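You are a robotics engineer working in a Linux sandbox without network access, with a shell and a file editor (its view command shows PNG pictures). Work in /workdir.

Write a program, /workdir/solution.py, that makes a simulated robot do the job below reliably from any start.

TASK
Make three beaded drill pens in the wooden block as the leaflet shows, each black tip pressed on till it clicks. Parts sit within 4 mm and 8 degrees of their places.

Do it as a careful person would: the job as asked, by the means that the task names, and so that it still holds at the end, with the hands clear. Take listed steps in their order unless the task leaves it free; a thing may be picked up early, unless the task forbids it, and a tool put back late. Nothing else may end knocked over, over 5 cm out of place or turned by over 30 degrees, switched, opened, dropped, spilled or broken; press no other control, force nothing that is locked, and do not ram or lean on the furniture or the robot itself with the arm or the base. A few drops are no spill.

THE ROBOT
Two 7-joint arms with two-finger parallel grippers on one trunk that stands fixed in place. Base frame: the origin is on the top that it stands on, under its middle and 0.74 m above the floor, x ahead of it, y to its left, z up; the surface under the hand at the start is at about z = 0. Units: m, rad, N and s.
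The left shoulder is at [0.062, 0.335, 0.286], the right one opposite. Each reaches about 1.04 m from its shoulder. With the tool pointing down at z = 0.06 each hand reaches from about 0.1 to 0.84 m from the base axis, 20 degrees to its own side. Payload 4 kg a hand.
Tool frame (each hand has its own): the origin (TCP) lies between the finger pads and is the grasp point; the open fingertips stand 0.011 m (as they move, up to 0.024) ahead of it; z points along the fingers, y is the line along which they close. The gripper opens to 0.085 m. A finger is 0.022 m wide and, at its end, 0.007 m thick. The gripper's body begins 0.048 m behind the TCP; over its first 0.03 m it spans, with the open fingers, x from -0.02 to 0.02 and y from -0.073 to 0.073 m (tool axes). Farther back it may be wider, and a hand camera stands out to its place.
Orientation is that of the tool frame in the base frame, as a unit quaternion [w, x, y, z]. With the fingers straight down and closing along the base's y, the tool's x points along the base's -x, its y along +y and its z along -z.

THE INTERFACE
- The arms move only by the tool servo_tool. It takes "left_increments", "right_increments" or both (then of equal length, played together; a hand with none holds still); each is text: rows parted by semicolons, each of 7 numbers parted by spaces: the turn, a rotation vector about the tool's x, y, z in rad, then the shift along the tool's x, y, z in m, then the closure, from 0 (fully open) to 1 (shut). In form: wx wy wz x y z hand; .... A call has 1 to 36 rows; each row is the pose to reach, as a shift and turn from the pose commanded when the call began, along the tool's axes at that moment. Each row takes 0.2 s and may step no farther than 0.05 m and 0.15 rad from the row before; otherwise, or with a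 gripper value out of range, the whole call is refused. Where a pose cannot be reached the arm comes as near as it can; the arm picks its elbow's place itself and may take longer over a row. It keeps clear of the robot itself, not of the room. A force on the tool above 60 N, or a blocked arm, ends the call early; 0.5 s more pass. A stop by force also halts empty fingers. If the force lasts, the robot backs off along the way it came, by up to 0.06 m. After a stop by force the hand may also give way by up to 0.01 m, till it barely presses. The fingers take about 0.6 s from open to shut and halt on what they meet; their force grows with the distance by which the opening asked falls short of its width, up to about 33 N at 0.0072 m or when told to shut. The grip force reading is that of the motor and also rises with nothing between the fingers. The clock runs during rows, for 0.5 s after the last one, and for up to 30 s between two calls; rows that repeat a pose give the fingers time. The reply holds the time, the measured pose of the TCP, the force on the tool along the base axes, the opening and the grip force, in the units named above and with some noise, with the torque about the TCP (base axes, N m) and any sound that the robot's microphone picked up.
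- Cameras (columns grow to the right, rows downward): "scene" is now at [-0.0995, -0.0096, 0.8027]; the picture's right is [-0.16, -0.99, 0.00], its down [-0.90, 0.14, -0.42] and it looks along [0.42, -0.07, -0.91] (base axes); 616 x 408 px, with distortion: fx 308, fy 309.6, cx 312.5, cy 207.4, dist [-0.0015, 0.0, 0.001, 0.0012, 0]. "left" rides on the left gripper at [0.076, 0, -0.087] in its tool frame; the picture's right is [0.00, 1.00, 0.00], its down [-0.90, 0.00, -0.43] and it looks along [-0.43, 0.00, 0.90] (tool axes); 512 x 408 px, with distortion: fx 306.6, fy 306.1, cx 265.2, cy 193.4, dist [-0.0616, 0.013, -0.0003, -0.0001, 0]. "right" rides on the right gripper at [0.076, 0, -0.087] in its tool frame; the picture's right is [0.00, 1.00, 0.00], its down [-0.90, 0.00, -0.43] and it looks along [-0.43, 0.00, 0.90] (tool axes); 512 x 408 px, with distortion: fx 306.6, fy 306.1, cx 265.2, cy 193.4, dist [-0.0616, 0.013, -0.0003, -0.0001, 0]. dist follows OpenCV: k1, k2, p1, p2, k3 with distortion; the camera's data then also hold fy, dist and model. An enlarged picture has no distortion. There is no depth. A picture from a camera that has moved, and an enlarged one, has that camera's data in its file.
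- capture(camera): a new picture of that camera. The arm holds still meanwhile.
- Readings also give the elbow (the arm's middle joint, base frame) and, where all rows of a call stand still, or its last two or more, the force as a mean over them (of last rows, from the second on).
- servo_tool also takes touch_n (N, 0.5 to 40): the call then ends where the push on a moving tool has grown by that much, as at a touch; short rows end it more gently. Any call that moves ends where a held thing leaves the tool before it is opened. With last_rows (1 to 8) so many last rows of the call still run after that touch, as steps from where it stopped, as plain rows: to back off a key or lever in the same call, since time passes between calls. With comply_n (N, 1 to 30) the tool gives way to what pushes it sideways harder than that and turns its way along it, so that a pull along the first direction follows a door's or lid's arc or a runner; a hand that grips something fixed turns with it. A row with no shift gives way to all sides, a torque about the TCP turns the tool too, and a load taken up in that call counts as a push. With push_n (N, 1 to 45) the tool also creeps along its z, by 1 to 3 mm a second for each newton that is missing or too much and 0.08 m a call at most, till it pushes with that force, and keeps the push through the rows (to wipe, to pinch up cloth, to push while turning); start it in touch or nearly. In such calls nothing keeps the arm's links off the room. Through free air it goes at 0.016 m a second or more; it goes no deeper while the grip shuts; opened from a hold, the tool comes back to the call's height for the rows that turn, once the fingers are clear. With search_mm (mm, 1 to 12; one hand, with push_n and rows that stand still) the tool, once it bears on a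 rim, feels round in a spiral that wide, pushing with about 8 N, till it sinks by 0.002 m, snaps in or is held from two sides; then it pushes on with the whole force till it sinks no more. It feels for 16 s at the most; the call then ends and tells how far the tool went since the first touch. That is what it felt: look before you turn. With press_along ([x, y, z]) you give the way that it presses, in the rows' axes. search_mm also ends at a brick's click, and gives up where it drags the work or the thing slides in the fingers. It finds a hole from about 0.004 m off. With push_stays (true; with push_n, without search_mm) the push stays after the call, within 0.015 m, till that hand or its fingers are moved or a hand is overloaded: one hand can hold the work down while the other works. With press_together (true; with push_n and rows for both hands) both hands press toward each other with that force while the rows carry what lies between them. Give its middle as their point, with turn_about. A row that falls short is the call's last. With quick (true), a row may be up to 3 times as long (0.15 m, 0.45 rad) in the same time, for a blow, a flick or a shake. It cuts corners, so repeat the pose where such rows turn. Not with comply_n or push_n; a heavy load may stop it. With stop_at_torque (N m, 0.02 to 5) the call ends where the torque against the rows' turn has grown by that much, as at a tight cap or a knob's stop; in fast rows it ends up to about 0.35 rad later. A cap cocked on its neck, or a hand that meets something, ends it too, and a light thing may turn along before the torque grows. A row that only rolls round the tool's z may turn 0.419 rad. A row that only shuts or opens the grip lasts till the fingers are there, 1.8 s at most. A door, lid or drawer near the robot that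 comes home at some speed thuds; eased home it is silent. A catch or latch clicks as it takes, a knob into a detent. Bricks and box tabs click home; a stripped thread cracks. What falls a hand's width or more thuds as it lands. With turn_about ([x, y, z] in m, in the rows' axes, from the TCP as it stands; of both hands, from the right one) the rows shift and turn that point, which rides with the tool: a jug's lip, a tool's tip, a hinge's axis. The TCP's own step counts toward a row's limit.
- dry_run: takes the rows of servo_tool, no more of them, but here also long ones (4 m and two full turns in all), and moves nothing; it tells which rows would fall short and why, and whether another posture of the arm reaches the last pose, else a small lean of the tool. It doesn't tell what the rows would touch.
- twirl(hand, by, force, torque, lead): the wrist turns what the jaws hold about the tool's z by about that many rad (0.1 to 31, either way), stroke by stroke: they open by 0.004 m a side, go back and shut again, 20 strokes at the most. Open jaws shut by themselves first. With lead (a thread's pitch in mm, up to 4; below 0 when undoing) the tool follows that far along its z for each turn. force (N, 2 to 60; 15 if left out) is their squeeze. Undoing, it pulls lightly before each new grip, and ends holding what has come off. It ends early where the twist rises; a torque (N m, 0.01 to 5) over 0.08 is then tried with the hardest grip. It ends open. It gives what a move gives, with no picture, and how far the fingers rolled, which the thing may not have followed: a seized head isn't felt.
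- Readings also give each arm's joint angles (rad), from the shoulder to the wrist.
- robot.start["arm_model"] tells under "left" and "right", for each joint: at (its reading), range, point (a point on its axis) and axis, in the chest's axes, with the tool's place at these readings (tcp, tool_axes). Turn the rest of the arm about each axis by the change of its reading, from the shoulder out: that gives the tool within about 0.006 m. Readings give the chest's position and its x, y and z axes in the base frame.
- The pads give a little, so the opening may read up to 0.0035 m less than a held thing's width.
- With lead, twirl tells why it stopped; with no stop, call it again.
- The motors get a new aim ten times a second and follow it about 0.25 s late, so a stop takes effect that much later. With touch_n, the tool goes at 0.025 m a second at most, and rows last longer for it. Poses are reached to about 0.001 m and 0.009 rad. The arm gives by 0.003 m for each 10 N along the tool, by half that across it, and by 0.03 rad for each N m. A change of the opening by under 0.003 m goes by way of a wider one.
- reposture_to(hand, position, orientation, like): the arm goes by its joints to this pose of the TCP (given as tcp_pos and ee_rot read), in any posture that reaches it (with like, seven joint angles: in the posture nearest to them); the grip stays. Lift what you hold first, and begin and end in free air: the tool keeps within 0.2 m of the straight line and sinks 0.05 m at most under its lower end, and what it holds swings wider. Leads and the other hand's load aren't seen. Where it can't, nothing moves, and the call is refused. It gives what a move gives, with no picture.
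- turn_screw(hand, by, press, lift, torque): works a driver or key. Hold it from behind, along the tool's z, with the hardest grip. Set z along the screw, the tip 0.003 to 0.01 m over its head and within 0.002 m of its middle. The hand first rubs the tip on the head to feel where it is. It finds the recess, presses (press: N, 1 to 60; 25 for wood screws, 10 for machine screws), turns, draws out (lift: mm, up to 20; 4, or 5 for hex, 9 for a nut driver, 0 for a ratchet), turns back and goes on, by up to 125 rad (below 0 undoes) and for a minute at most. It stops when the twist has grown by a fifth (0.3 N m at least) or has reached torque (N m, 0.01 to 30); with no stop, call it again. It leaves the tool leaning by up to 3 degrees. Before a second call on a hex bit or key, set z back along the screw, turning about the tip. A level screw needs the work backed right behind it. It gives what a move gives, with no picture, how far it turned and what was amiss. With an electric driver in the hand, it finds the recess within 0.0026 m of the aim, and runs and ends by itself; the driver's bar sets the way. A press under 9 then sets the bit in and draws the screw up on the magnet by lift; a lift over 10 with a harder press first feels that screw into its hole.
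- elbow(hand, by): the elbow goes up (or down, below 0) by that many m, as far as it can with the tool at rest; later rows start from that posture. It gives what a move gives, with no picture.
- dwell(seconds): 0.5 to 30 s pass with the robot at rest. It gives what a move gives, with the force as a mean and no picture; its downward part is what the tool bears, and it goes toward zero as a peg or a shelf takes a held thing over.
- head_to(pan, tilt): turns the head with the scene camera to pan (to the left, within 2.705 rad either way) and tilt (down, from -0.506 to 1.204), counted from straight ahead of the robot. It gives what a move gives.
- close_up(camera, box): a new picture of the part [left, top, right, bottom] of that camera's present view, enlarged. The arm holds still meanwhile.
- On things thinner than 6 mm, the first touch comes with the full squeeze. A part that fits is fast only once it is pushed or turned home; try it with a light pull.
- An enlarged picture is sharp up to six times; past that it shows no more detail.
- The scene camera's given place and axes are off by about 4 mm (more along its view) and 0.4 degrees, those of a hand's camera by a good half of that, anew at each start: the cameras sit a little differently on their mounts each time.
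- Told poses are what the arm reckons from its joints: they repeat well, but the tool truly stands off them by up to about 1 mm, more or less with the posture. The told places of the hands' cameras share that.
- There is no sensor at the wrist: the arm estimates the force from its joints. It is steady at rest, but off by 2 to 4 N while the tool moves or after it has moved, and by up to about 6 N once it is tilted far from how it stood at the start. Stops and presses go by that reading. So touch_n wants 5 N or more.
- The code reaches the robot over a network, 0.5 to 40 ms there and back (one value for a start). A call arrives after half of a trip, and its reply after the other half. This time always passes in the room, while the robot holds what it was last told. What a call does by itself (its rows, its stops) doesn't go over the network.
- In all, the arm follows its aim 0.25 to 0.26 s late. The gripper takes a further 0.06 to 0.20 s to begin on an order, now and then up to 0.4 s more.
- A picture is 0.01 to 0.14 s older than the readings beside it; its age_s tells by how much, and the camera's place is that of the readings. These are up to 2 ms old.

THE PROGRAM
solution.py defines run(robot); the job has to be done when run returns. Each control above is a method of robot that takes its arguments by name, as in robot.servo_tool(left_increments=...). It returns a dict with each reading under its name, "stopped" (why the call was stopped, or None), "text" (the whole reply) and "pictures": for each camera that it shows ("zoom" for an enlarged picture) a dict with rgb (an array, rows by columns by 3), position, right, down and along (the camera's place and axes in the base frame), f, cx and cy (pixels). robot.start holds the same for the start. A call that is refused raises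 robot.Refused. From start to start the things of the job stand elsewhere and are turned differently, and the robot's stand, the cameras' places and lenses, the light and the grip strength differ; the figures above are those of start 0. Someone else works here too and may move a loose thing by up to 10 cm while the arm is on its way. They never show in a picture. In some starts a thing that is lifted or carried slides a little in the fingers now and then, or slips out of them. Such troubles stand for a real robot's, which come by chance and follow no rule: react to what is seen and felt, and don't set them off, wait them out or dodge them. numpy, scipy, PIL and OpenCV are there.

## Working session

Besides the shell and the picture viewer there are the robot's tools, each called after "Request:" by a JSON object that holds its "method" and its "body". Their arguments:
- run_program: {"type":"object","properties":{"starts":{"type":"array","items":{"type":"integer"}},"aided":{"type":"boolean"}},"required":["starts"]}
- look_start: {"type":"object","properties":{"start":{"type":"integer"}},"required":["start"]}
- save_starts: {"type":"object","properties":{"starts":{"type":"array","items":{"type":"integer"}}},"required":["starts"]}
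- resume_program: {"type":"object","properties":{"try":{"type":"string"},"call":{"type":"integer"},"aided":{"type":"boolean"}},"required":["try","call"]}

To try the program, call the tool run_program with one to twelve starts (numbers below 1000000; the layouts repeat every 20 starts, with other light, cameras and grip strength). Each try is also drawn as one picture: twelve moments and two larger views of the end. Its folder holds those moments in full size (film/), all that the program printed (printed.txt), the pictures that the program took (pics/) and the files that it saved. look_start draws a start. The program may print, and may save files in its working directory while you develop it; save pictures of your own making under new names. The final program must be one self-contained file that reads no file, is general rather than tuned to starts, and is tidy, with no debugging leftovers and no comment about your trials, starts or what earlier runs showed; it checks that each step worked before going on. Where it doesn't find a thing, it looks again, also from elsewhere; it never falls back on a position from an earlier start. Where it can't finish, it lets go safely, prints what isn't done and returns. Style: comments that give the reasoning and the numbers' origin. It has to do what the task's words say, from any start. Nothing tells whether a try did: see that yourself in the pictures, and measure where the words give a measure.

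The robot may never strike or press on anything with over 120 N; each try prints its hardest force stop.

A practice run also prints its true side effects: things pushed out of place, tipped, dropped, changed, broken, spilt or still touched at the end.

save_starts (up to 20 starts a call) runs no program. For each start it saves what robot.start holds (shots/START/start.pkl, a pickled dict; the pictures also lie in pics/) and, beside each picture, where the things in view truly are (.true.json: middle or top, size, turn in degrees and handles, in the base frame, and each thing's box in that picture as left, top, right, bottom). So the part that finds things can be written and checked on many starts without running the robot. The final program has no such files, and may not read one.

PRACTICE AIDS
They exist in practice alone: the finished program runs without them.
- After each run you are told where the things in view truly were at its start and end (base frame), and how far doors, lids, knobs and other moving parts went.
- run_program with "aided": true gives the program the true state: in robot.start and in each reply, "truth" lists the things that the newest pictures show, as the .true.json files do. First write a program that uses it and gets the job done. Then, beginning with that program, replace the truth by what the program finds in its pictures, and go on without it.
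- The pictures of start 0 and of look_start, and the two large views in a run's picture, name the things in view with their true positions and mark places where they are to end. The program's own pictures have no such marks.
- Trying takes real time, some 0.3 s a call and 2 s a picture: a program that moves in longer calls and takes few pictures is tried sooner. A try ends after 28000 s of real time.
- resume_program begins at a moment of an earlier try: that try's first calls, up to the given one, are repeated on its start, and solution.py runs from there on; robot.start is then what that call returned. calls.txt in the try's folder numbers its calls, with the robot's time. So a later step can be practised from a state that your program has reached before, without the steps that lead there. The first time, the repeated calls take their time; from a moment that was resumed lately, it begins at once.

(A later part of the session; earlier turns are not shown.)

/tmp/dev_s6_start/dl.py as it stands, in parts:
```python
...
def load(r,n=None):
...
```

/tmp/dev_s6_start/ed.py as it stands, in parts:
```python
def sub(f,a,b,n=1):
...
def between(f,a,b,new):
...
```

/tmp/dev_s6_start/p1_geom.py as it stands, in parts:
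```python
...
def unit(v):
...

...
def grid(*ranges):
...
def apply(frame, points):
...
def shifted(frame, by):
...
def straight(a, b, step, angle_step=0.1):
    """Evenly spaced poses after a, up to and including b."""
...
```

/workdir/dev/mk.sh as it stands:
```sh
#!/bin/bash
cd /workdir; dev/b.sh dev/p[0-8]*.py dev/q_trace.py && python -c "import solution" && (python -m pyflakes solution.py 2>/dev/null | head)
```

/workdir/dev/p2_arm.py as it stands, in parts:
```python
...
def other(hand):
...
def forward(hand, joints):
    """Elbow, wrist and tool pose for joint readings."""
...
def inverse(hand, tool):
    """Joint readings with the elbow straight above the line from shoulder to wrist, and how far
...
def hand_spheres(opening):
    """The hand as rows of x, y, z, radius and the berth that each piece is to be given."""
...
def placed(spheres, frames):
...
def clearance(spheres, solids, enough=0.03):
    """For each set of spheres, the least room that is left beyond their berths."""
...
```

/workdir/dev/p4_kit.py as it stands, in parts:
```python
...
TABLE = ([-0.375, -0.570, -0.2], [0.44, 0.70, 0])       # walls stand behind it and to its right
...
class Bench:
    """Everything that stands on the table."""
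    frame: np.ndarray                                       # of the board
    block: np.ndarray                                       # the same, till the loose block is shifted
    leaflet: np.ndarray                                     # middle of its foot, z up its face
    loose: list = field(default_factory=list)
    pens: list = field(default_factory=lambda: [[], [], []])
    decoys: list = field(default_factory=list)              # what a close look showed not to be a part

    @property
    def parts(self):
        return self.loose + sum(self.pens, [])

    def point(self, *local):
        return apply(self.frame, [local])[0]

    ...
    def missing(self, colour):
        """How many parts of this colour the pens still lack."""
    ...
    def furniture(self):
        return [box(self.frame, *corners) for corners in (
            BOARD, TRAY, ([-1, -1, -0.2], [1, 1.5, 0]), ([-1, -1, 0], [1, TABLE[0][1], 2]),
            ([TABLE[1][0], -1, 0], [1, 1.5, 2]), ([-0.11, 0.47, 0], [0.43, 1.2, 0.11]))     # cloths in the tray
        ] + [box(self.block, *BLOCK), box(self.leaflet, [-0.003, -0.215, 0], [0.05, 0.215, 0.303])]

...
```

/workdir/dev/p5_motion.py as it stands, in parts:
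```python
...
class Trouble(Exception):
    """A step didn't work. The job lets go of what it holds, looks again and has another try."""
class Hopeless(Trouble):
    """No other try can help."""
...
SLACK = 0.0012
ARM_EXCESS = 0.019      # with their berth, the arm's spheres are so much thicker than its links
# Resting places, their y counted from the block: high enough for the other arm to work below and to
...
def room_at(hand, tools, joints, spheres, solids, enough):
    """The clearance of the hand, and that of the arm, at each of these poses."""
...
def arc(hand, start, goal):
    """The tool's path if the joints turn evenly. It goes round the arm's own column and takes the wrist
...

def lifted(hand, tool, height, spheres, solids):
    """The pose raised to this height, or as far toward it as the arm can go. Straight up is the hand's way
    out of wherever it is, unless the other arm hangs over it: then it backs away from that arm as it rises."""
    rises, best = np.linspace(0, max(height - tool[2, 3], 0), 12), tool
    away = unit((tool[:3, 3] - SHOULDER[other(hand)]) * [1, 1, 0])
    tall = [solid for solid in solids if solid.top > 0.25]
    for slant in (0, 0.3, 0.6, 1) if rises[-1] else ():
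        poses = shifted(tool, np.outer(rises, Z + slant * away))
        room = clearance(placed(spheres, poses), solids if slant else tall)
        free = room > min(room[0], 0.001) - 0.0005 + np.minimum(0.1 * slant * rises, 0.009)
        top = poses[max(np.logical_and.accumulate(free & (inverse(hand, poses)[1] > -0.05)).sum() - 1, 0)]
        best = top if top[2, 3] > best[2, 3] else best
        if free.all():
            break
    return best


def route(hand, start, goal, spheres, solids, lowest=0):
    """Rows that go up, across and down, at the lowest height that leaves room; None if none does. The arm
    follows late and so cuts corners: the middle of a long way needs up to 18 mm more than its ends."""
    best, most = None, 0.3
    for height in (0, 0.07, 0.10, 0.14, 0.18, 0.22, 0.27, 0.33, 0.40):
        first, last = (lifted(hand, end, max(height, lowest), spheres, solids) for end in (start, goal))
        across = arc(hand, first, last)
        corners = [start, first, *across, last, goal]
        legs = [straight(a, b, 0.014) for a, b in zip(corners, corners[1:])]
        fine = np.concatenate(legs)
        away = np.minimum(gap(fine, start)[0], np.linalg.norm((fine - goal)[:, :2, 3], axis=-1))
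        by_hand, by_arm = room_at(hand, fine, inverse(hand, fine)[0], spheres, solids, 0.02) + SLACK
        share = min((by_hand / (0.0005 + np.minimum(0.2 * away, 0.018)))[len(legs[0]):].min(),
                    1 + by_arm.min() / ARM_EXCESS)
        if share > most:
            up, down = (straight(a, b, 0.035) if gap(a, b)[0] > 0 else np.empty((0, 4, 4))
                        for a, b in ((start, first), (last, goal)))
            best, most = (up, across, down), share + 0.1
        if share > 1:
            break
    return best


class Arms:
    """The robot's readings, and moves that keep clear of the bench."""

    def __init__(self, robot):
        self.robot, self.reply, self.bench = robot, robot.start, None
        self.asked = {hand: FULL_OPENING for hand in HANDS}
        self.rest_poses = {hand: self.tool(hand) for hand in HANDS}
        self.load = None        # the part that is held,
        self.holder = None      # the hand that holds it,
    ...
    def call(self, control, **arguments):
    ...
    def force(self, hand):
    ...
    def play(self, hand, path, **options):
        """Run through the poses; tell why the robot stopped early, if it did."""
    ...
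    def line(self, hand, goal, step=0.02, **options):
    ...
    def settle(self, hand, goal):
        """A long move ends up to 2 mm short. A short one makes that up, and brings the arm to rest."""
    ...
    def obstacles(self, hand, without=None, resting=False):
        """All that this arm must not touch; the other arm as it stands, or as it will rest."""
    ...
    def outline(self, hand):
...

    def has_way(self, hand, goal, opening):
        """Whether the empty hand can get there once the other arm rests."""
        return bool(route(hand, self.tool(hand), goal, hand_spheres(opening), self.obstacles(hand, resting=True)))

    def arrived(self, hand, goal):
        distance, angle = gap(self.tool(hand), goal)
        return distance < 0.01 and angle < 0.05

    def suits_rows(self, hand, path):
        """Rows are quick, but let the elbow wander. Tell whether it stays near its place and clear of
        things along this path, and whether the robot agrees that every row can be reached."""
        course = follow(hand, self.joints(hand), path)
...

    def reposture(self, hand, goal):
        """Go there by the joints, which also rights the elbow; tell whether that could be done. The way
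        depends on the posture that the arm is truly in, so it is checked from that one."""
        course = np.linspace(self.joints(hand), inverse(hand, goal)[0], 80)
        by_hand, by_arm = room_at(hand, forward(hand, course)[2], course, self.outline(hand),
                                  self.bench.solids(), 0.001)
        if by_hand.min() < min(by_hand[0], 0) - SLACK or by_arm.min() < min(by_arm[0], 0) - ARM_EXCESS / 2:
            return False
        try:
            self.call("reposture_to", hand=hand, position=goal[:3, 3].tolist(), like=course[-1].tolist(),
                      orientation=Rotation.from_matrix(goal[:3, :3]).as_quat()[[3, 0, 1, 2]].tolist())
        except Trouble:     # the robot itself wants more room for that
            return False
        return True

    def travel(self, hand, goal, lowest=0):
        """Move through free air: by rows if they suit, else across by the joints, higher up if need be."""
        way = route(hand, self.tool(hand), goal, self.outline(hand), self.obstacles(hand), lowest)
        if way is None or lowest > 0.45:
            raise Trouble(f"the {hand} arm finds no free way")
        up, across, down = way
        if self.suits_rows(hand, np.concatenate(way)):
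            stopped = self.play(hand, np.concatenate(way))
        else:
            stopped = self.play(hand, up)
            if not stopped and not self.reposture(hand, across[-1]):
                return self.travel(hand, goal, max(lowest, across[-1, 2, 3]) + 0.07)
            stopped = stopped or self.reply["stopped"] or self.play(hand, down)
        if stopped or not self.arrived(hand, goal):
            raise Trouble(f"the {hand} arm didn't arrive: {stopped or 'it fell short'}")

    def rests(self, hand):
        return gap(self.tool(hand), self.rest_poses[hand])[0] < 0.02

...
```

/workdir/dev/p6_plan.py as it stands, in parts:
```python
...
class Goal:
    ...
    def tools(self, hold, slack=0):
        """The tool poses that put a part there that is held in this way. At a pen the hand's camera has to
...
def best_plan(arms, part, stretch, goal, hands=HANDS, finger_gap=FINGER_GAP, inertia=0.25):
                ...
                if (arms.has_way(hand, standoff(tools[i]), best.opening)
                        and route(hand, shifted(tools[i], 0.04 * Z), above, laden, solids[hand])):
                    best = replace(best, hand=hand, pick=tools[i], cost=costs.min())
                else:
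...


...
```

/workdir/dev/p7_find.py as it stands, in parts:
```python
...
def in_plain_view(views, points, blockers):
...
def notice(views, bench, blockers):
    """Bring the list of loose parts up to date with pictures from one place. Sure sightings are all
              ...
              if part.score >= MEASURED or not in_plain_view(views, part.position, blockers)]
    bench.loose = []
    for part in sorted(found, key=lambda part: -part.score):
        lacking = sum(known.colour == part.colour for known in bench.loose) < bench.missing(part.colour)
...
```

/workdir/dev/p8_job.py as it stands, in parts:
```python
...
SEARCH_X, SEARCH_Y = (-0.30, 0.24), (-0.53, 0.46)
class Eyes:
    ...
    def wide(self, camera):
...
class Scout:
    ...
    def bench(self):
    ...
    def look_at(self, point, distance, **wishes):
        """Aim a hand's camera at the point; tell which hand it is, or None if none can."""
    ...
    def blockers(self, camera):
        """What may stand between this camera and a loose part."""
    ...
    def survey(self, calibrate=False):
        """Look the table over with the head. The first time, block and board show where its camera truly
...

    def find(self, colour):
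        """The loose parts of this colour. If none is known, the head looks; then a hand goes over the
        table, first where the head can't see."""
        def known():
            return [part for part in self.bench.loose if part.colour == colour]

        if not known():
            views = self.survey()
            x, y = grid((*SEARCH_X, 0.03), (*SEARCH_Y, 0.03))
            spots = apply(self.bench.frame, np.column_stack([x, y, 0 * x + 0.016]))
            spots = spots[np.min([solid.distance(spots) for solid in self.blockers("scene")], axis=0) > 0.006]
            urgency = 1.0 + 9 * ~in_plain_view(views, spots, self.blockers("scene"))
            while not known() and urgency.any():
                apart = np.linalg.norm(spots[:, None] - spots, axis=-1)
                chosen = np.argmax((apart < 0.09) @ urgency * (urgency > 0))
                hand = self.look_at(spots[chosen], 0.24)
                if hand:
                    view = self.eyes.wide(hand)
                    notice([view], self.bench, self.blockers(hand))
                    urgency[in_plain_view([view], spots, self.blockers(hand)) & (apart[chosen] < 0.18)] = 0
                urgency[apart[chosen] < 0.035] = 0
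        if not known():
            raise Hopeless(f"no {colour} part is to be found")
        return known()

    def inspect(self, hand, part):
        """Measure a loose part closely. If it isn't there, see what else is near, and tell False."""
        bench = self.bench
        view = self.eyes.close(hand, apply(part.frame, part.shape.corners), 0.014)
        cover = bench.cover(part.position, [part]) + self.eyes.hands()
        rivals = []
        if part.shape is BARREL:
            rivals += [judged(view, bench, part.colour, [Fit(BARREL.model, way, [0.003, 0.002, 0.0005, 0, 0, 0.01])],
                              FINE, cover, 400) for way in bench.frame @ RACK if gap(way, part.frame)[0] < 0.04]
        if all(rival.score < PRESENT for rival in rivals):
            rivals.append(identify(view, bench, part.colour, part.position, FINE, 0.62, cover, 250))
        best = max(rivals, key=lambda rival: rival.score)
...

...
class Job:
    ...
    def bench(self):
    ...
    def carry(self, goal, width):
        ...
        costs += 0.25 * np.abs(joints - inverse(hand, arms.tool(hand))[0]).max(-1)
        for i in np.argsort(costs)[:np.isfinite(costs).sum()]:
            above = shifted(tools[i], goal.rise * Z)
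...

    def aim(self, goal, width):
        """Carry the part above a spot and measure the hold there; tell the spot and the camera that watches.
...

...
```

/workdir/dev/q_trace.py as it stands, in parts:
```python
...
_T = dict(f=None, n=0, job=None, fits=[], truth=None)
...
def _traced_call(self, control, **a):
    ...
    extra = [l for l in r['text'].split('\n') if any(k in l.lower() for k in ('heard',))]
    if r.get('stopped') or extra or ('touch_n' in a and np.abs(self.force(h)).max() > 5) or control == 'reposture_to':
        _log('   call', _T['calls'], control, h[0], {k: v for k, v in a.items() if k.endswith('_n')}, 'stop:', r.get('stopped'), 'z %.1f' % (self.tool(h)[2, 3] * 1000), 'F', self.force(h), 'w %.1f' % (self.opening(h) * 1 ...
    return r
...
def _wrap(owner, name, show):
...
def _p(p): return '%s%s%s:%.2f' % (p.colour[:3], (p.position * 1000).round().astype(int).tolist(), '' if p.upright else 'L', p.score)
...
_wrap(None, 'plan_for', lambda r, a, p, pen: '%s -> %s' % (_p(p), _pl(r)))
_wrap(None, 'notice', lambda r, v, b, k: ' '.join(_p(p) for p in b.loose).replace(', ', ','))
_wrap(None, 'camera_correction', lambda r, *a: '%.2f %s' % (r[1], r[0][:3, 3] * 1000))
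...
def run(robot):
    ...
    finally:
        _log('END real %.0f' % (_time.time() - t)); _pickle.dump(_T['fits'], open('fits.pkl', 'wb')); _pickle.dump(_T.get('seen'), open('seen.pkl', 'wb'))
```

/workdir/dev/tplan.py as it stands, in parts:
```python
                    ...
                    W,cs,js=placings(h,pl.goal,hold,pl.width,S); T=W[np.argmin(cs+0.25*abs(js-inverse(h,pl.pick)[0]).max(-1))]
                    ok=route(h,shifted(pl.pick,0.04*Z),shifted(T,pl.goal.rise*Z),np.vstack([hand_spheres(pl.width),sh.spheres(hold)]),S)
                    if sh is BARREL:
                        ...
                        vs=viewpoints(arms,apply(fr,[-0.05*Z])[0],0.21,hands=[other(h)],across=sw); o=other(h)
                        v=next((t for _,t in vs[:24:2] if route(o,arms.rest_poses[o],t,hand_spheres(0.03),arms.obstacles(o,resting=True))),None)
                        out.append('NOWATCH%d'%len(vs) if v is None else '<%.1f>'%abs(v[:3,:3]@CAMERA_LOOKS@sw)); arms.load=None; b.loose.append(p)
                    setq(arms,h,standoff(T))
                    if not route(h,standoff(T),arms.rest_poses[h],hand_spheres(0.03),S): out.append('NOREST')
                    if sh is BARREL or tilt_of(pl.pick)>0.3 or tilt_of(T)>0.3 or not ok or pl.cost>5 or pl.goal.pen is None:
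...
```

View /tmp/a.png

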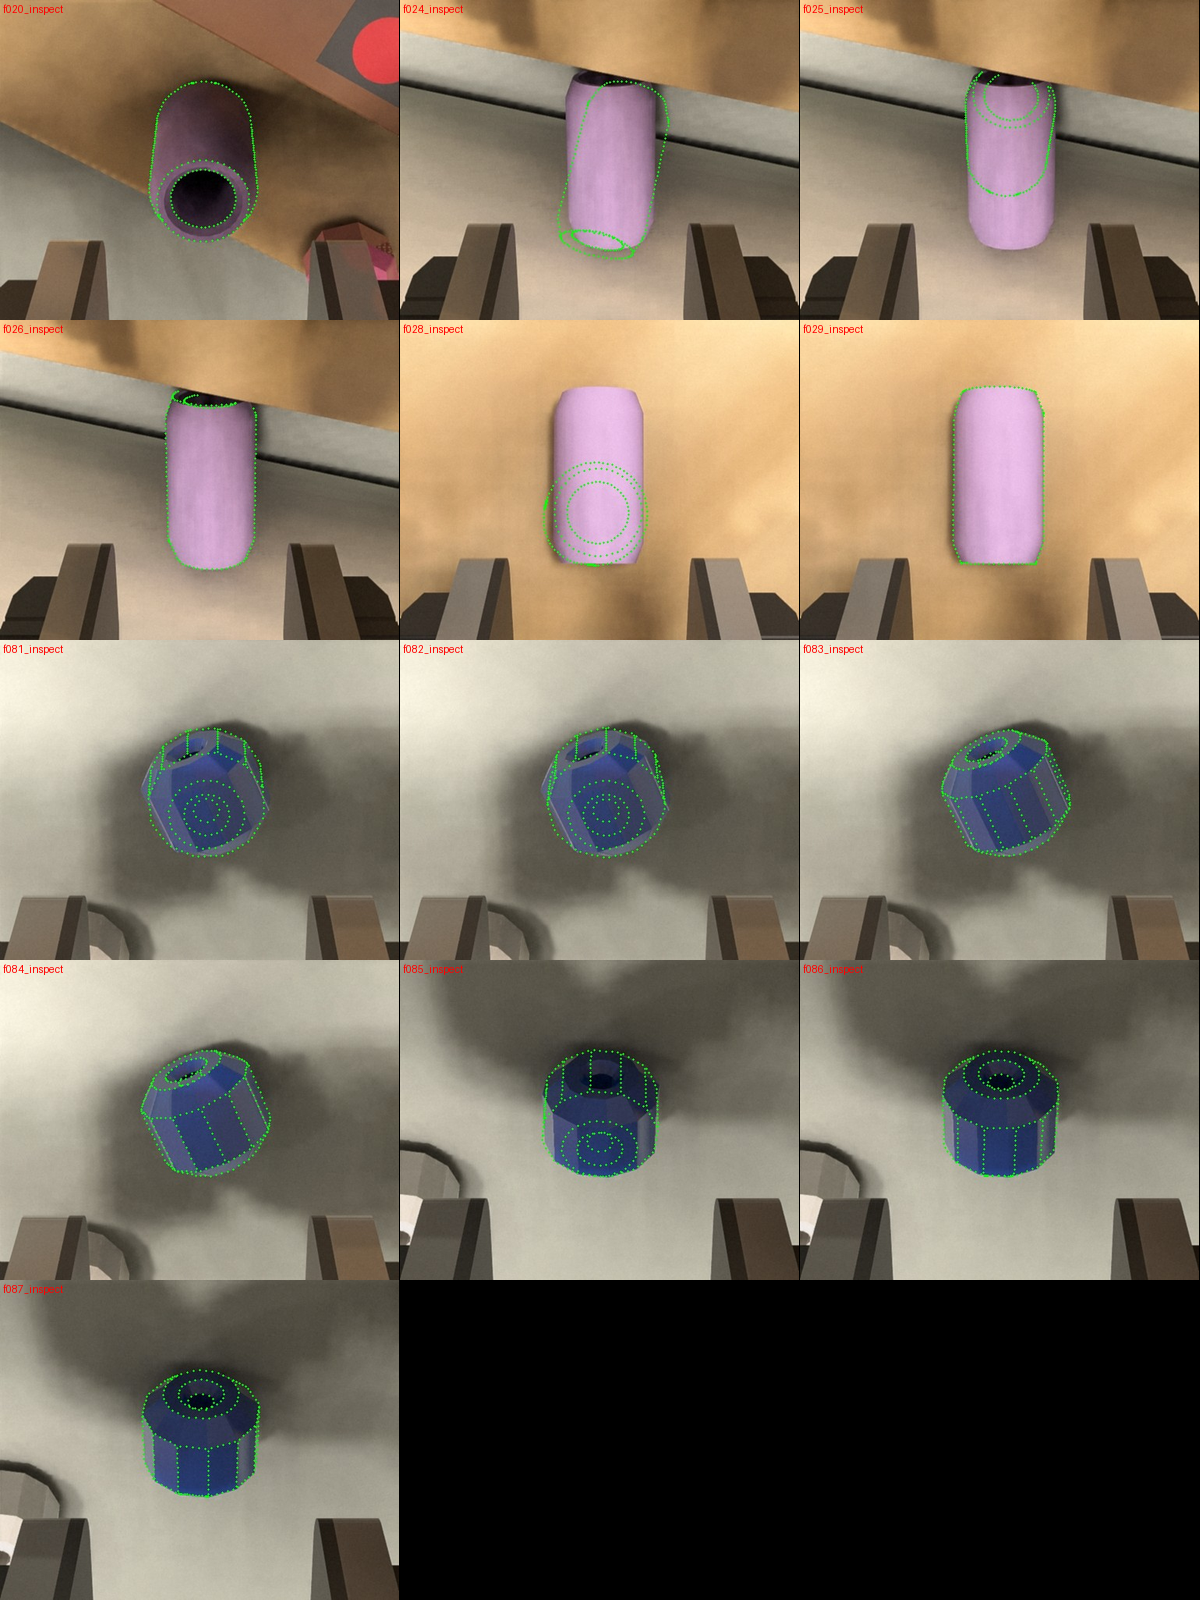

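```bash
cd /workdir; cp -r dev /tmp/dev_s7_025; cat > /tmp/e7.py <<'E'
exec(open('/workdir/dev/ed.py').read())
between('p5_motion.py','def lifted(','class Arms:','''def lifted(hand, tool, height, spheres, solids):
    """The pose raised to this height, or as far toward it as the arm can go. If the other arm hangs over
    the hand, it backs away from that arm as it rises."""
    rises, best = np.linspace(0, max(height - tool[2, 3], 0), 12), tool
    away = unit((tool[:3, 3] - SHOULDER[other(hand)]) * [1, 1, 0])
    for slant in (0, 0.3, 0.6, 1) if rises[-1] else ():
        poses = shifted(tool, np.outer(rises, Z + slant * away))
        room = clearance(placed(spheres, poses), solids)
        free = room > min(room[0], 0.001) - SLACK + np.minimum(0.15 * slant * rises, 0.012)
        top = poses[max(np.logical_and.accumulate(free & (inverse(hand, poses)[1] > -0.05)).sum() - 1, 0)]
        best = top if top[2, 3] > best[2, 3] else best
        if free.all():
            break
    return best


def route(hand, start, goal, spheres, solids, least=0.3):
    """Rows that go up, across and down, at the lowest height that leaves room. The arm follows late and so
    cuts corners: the middle of a long way should have 18 mm more than its ends. None if no height leaves
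    the least share of that."""
    best = None
    for height in (0, 0.07, 0.10, 0.14, 0.18, 0.22, 0.27, 0.33, 0.40):
        first, last = (lifted(hand, end, height, spheres, solids) for end in (start, goal))
        across = arc(hand, first, last)
        corners = [start, first, *across, last, goal]
        legs = [straight(a, b, 0.014) for a, b in zip(corners, corners[1:])]
        fine = np.concatenate(legs)
        away = np.minimum(gap(fine, start)[0], np.linalg.norm((fine - goal)[:, :2, 3], axis=-1))
        by_hand, by_arm = room_at(hand, fine, inverse(hand, fine)[0], spheres, solids, 0.02) + SLACK
        share = min((by_hand / (0.0005 + np.minimum(0.2 * away, 0.018)))[len(legs[0]):].min(),
                    1 + by_arm.min() / ARM_EXCESS)
        if share > least:
            up, down = (list(straight(a, b, 0.035)) * bool(gap(a, b)[0]) for a, b in ((start, first), (last, goal)))
            best, least = np.array([*up, *across, *down]), share + 0.1
        if share > 1:
            break
    return best


def joint_route(hand, start, goal, spheres, solids):
    """Postures from start to goal between which the joints may turn evenly; None if none are found. If the
    direct way is barred, postures drawn at random are linked to each end, till one of them links to both."""
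    def room(course):
        by_hand, by_arm = room_at(hand, forward(hand, course)[2], course, spheres, solids, 0.012)
        return np.minimum(by_hand, by_arm + ARM_EXCESS)

    def free(a, b):
        """The arm's model errs by 5 mm or so. Twice that is kept, but for less near an end that has less."""
        course = np.linspace(a, b, int(np.abs(b - a).max() / 0.02) + 2)
        wanted = (at_ends - SLACK + 0.03 * np.abs(course[:, None] - ends).max(-1)).min(-1)
        return np.all(room(course) > np.minimum(wanted, 0.010))

    ends, trees = np.array([start, goal]), ([[start]], [[goal]])
    at_ends = room(ends)
    if free(start, goal):
        return ends
    for spread in np.linspace(0.1, 0.6, 500):
        via = start + RANDOM.random() * (goal - start) + spread * RANDOM.standard_normal(7) * [1, 0.5, 0, 1, 1, 1, 2]
        if np.all(np.abs(via) < JOINT_LIMIT - JOINT_SPARE) and min(via[3], via[5]) > 0.4:
            nearest = [min(tree, key=lambda way: np.abs(way[-1] - via).max()) for tree in trees]
            links = [(tree, way) for tree, way in zip(trees, nearest) if free(way[-1], via)]
            if len(links) == 2:
                return np.array([*nearest[0], via, *nearest[1][::-1]])
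            for tree, way in links:
                tree.append(way + [via])
    return None


''')
sub('p5_motion.py','ARM_EXCESS = 0.019 ','RANDOM = np.random.default_rng(0)\nARM_EXCESS = 0.019 ')
between('p5_motion.py','    def has_way(','    def suits_rows(','''    def has_way(self, hand, goal, opening):
        """Whether the empty hand has a plain way there, from where it is or from its resting place."""
        spheres, solids = hand_spheres(opening), self.obstacles(hand, resting=True)
        return any(route(hand, start, goal, spheres, solids) is not None
                   for start in (self.tool(hand), self.rest_poses[hand]))

''')
between('p5_motion.py','    def reposture(','    def rests(','''    def reposture(self, hand, goal):
        """Go there by the joints, which also rights the elbow; tell why the robot stopped, if it did. It turns
        them evenly only while the tool stays near the straight line, so the way is cut into short hops."""
        way = joint_route(hand, self.joints(hand), inverse(hand, goal)[0], self.outline(hand), self.obstacles(hand))
        if way is None:
            return "there is no free way"
        for a, b in zip(way, way[1:]):
            for joints in np.linspace(a, b, int(np.abs(b - a).max() / 0.8) + 2)[1:]:
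                tool = forward(hand, joints)[2]
                reply = self.call("reposture_to", hand=hand, position=tool[:3, 3].tolist(), like=joints.tolist(),
                                  orientation=Rotation.from_matrix(tool[:3, :3]).as_quat()[[3, 0, 1, 2]].tolist())
                if reply["stopped"]:
                    return reply["stopped"]
        return None

    def travel(self, hand, goal):
        """Move through free air: by rows if there is a roomy way that suits them, else up, across by the
        joints, and down."""
        spheres, solids = self.outline(hand), self.obstacles(hand)
        path = route(hand, self.tool(hand), goal, spheres, solids, 0.6)
        if path is not None and self.suits_rows(hand, path):
            stopped = self.play(hand, path)
        else:
            first, last = (lifted(hand, end, 0.22, spheres, solids) for end in (self.tool(hand), goal))
            stopped = self.line(hand, first, 0.035) or self.reposture(hand, last) or self.line(hand, goal, 0.035)
        distance, angle = gap(self.tool(hand), goal)
        if stopped or distance > 0.01 or angle > 0.05:
            raise Trouble(f"the {hand} arm didn't arrive: {stopped or 'it fell short'}")

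''')
sub('p6_plan.py','''route(hand, shifted(tools[i], 0.04 * Z), above, laden, solids[hand])):''','''route(hand, shifted(tools[i], 0.04 * Z), above, laden, solids[hand]) is not None):''')
between('p8_job.py','        for i in np.argsort(costs)[:np.isfinite','    def aim(','''        choice = shifted(tools[np.argsort(costs)[:np.isfinite(costs).sum()]], goal.rise * Z)
        if not len(choice):
            raise Trouble(f"the {arms.load.name} can't be brought to its place as it is held")
        above = next((tool for tool in choice[:12]
                      if route(hand, arms.tool(hand), tool, arms.outline(hand), solids) is not None), choice[0])
        arms.travel(hand, above)
        arms.settle(hand, above)
        return shifted(above, -goal.rise * Z) @ arms.hold

''')
sub('p4_kit.py','''([TABLE[1][0], -1, 0], [1, 1.5, 2]), ([-0.11, 0.47, 0], [0.43, 1.2, 0.11]))     # cloths in the tray''','''([TABLE[1][0], -1, 0], [1, 1.5, 2]), ([-1, 0.85, 0], [1, 1.5, 2]),      # shelves stand to the left
            ([-0.11, 0.47, 0], [0.43, 1.2, 0.11]))                                  # cloths in the tray''')
# doubts
sub('p4_kit.py','''    decoys: list =''','''    doubts: list = field(default_factory=list)              # what the last pictures showed too faintly
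    decoys: list =''')
between('p7_find.py','    bench.loose = []\n',None,'''    bench.loose, bench.doubts = [], []
    for part in sorted(found, key=lambda part: -part.score):
        lacking = sum(known.colour == part.colour for known in bench.loose) < bench.missing(part.colour)
        if part.score > 0.03 and all(gap(part.frame, known.frame)[0] > 0.013 for known in bench.loose + bench.doubts):
            (bench.loose if part.score > (0.27 if lacking else 0.42) else bench.doubts).append(part)
''')
between('p8_job.py','    def find(self','    def inspect(','''    def find(self, colour):
        """The loose parts of this colour. If none is known, the head looks; then a hand goes over the
        table, first where the head can't see. Whatever shows faintly is given a close look: in a bright
        picture, little more is left of a white bead than its bore."""
        def known():
            return [part for part in self.bench.loose if part.colour == colour]

        def follow_doubts():
            for part in [part for part in self.bench.doubts if part.colour == colour][:2]:
                hand = not known() and self.look_at(part.position, 0.17)
                if hand:
                    self.bench.loose.append(part)
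                    self.inspect(hand, part)

        if not known():
            views = self.survey()
            x, y = grid((*SEARCH_X, 0.03), (*SEARCH_Y, 0.03))
            spots = apply(self.bench.frame, np.column_stack([x, y, 0 * x + 0.016]))
            spots = spots[np.min([solid.distance(spots) for solid in self.blockers("scene")], axis=0) > 0.006]
            urgency = 1.0 + 9 * ~in_plain_view(views, spots, self.blockers("scene"))
            follow_doubts()
            while not known() and urgency.any():
                apart = np.linalg.norm(spots[:, None] - spots, axis=-1)
                chosen = np.argmax((apart < 0.09) @ urgency * (urgency > 0))
                hand = self.look_at(spots[chosen], 0.24)
                if hand:
                    view = self.eyes.wide(hand)
                    notice([view], self.bench, self.blockers(hand))
                    urgency[in_plain_view([view], spots, self.blockers(hand)) & (apart[chosen] < 0.18)] = 0
                    follow_doubts()
                urgency[apart[chosen] < 0.035] = 0
        if not known():
            raise Hopeless(f"no {colour} part is to be found")
        return known()

''')
# tracer
sub('q_trace.py',"_wrap(None, 'notice', lambda r, v, b, k: ' '.join(_p(p) for p in b.loose).replace(', ', ','))","_wrap(None, 'notice', lambda r, v, b, k: (' '.join(_p(p) for p in b.loose) + ' ?? ' + ' '.join(_p(p) for p in b.doubts[:12])).replace(', ', ','))\n_wrap(None, 'joint_route', lambda r, h, *a: '%s %s' % (h, r is not None and len(r)))")
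sub('q_trace.py',"    if r.get('stopped') or extra or ('touch_n' in a and np.abs(self.force(h)).max() > 5) or control == 'reposture_to':","""    if control in ('servo_tool', 'reposture_to'): _T.setdefault('moves', []).append(dict(n=_T['calls'], control=control, hand=h, args=a, text=r['text'][:300], load=self.load and self.load.colour, hold=self.hold, **{k: r[k] for k in r if k.startswith(('left_', 'right_', 'clock'))}))
    short = [k for k in r if 'out of reach' in k or 'fall short' in k]
    extra += [str(r[k])[:110] for k in short]
    if r.get('stopped') or extra or ('touch_n' in a and np.abs(self.force(h)).max() > 5) or (control == 'reposture_to' and (np.abs(self.joints(h) - a['like']).max() > 0.15 or np.abs(self.force(h)).max() > 7)):""")
sub('q_trace.py',"_pickle.dump(_T.get('seen'), open('seen.pkl', 'wb'))","_pickle.dump(_T.get('moves'), open('moves.pkl', 'wb'))")
E
python /tmp/e7.py; grep -n "route(" dev/p*.py dev/tplan.py | cut -c1-160; sed -i 's/if route(o,arms.rest_poses\[o\],t,hand_spheres(0.03),arms.obstacles(o,resting=True))/if route(o,arms.rest_poses[o],t,hand_spheres(0.03),arms.obstacles(o,resting=True)) is not None/; s/sh.spheres(hold)\]),S)$/sh.spheres(hold)]),S) is not None/; s/if not route(h,standoff(T),arms.rest_poses\[h\],hand_spheres(0.03),S):/if route(h,standoff(T),arms.rest_poses[h],hand_spheres(0.03),S) is None:/' dev/tplan.py; dev/mk.sh
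```

```text
dev/p5_motion.py:60:def route(hand, start, goal, spheres, solids, least=0.3):
dev/p5_motion.py:83:def joint_route(hand, start, goal, spheres, solids):
dev/p5_motion.py:208:        return any(route(hand, start, goal, spheres, solids) is not None
dev/p5_motion.py:225:        way = joint_route(hand, self.joints(hand), inverse(hand, goal)[0], self.outline(hand), self.obstacles(hand))
dev/p5_motion.py:241:        path = route(hand, self.tool(hand), goal, spheres, solids, 0.6)
dev/p6_plan.py:199:                        and route(hand, shifted(tools[i], 0.04 * Z), above, laden, solids[hand]) is not None):
dev/p8_job.py:411:                      if route(hand, arms.tool(hand), tool, arms.outline(hand), solids) is not None), choice[0])
dev/tplan.py:20:                    ok=route(h,shifted(pl.pick,0.04*Z),shifted(T,pl.goal.rise*Z),np.vstack([hand_spheres(pl.width),sh.spheres(hold)]),S)
dev/tplan.py:24:                        v=next((t for _,t in vs[:24:2] if route(o,arms.rest_poses[o],t,hand_spheres(0.03),arms.obstacles(o,resting=True))),None)
dev/tplan.py:27:                    if not route(h,standoff(T),arms.rest_poses[h],hand_spheres(0.03),S): out.append('NOREST')
```

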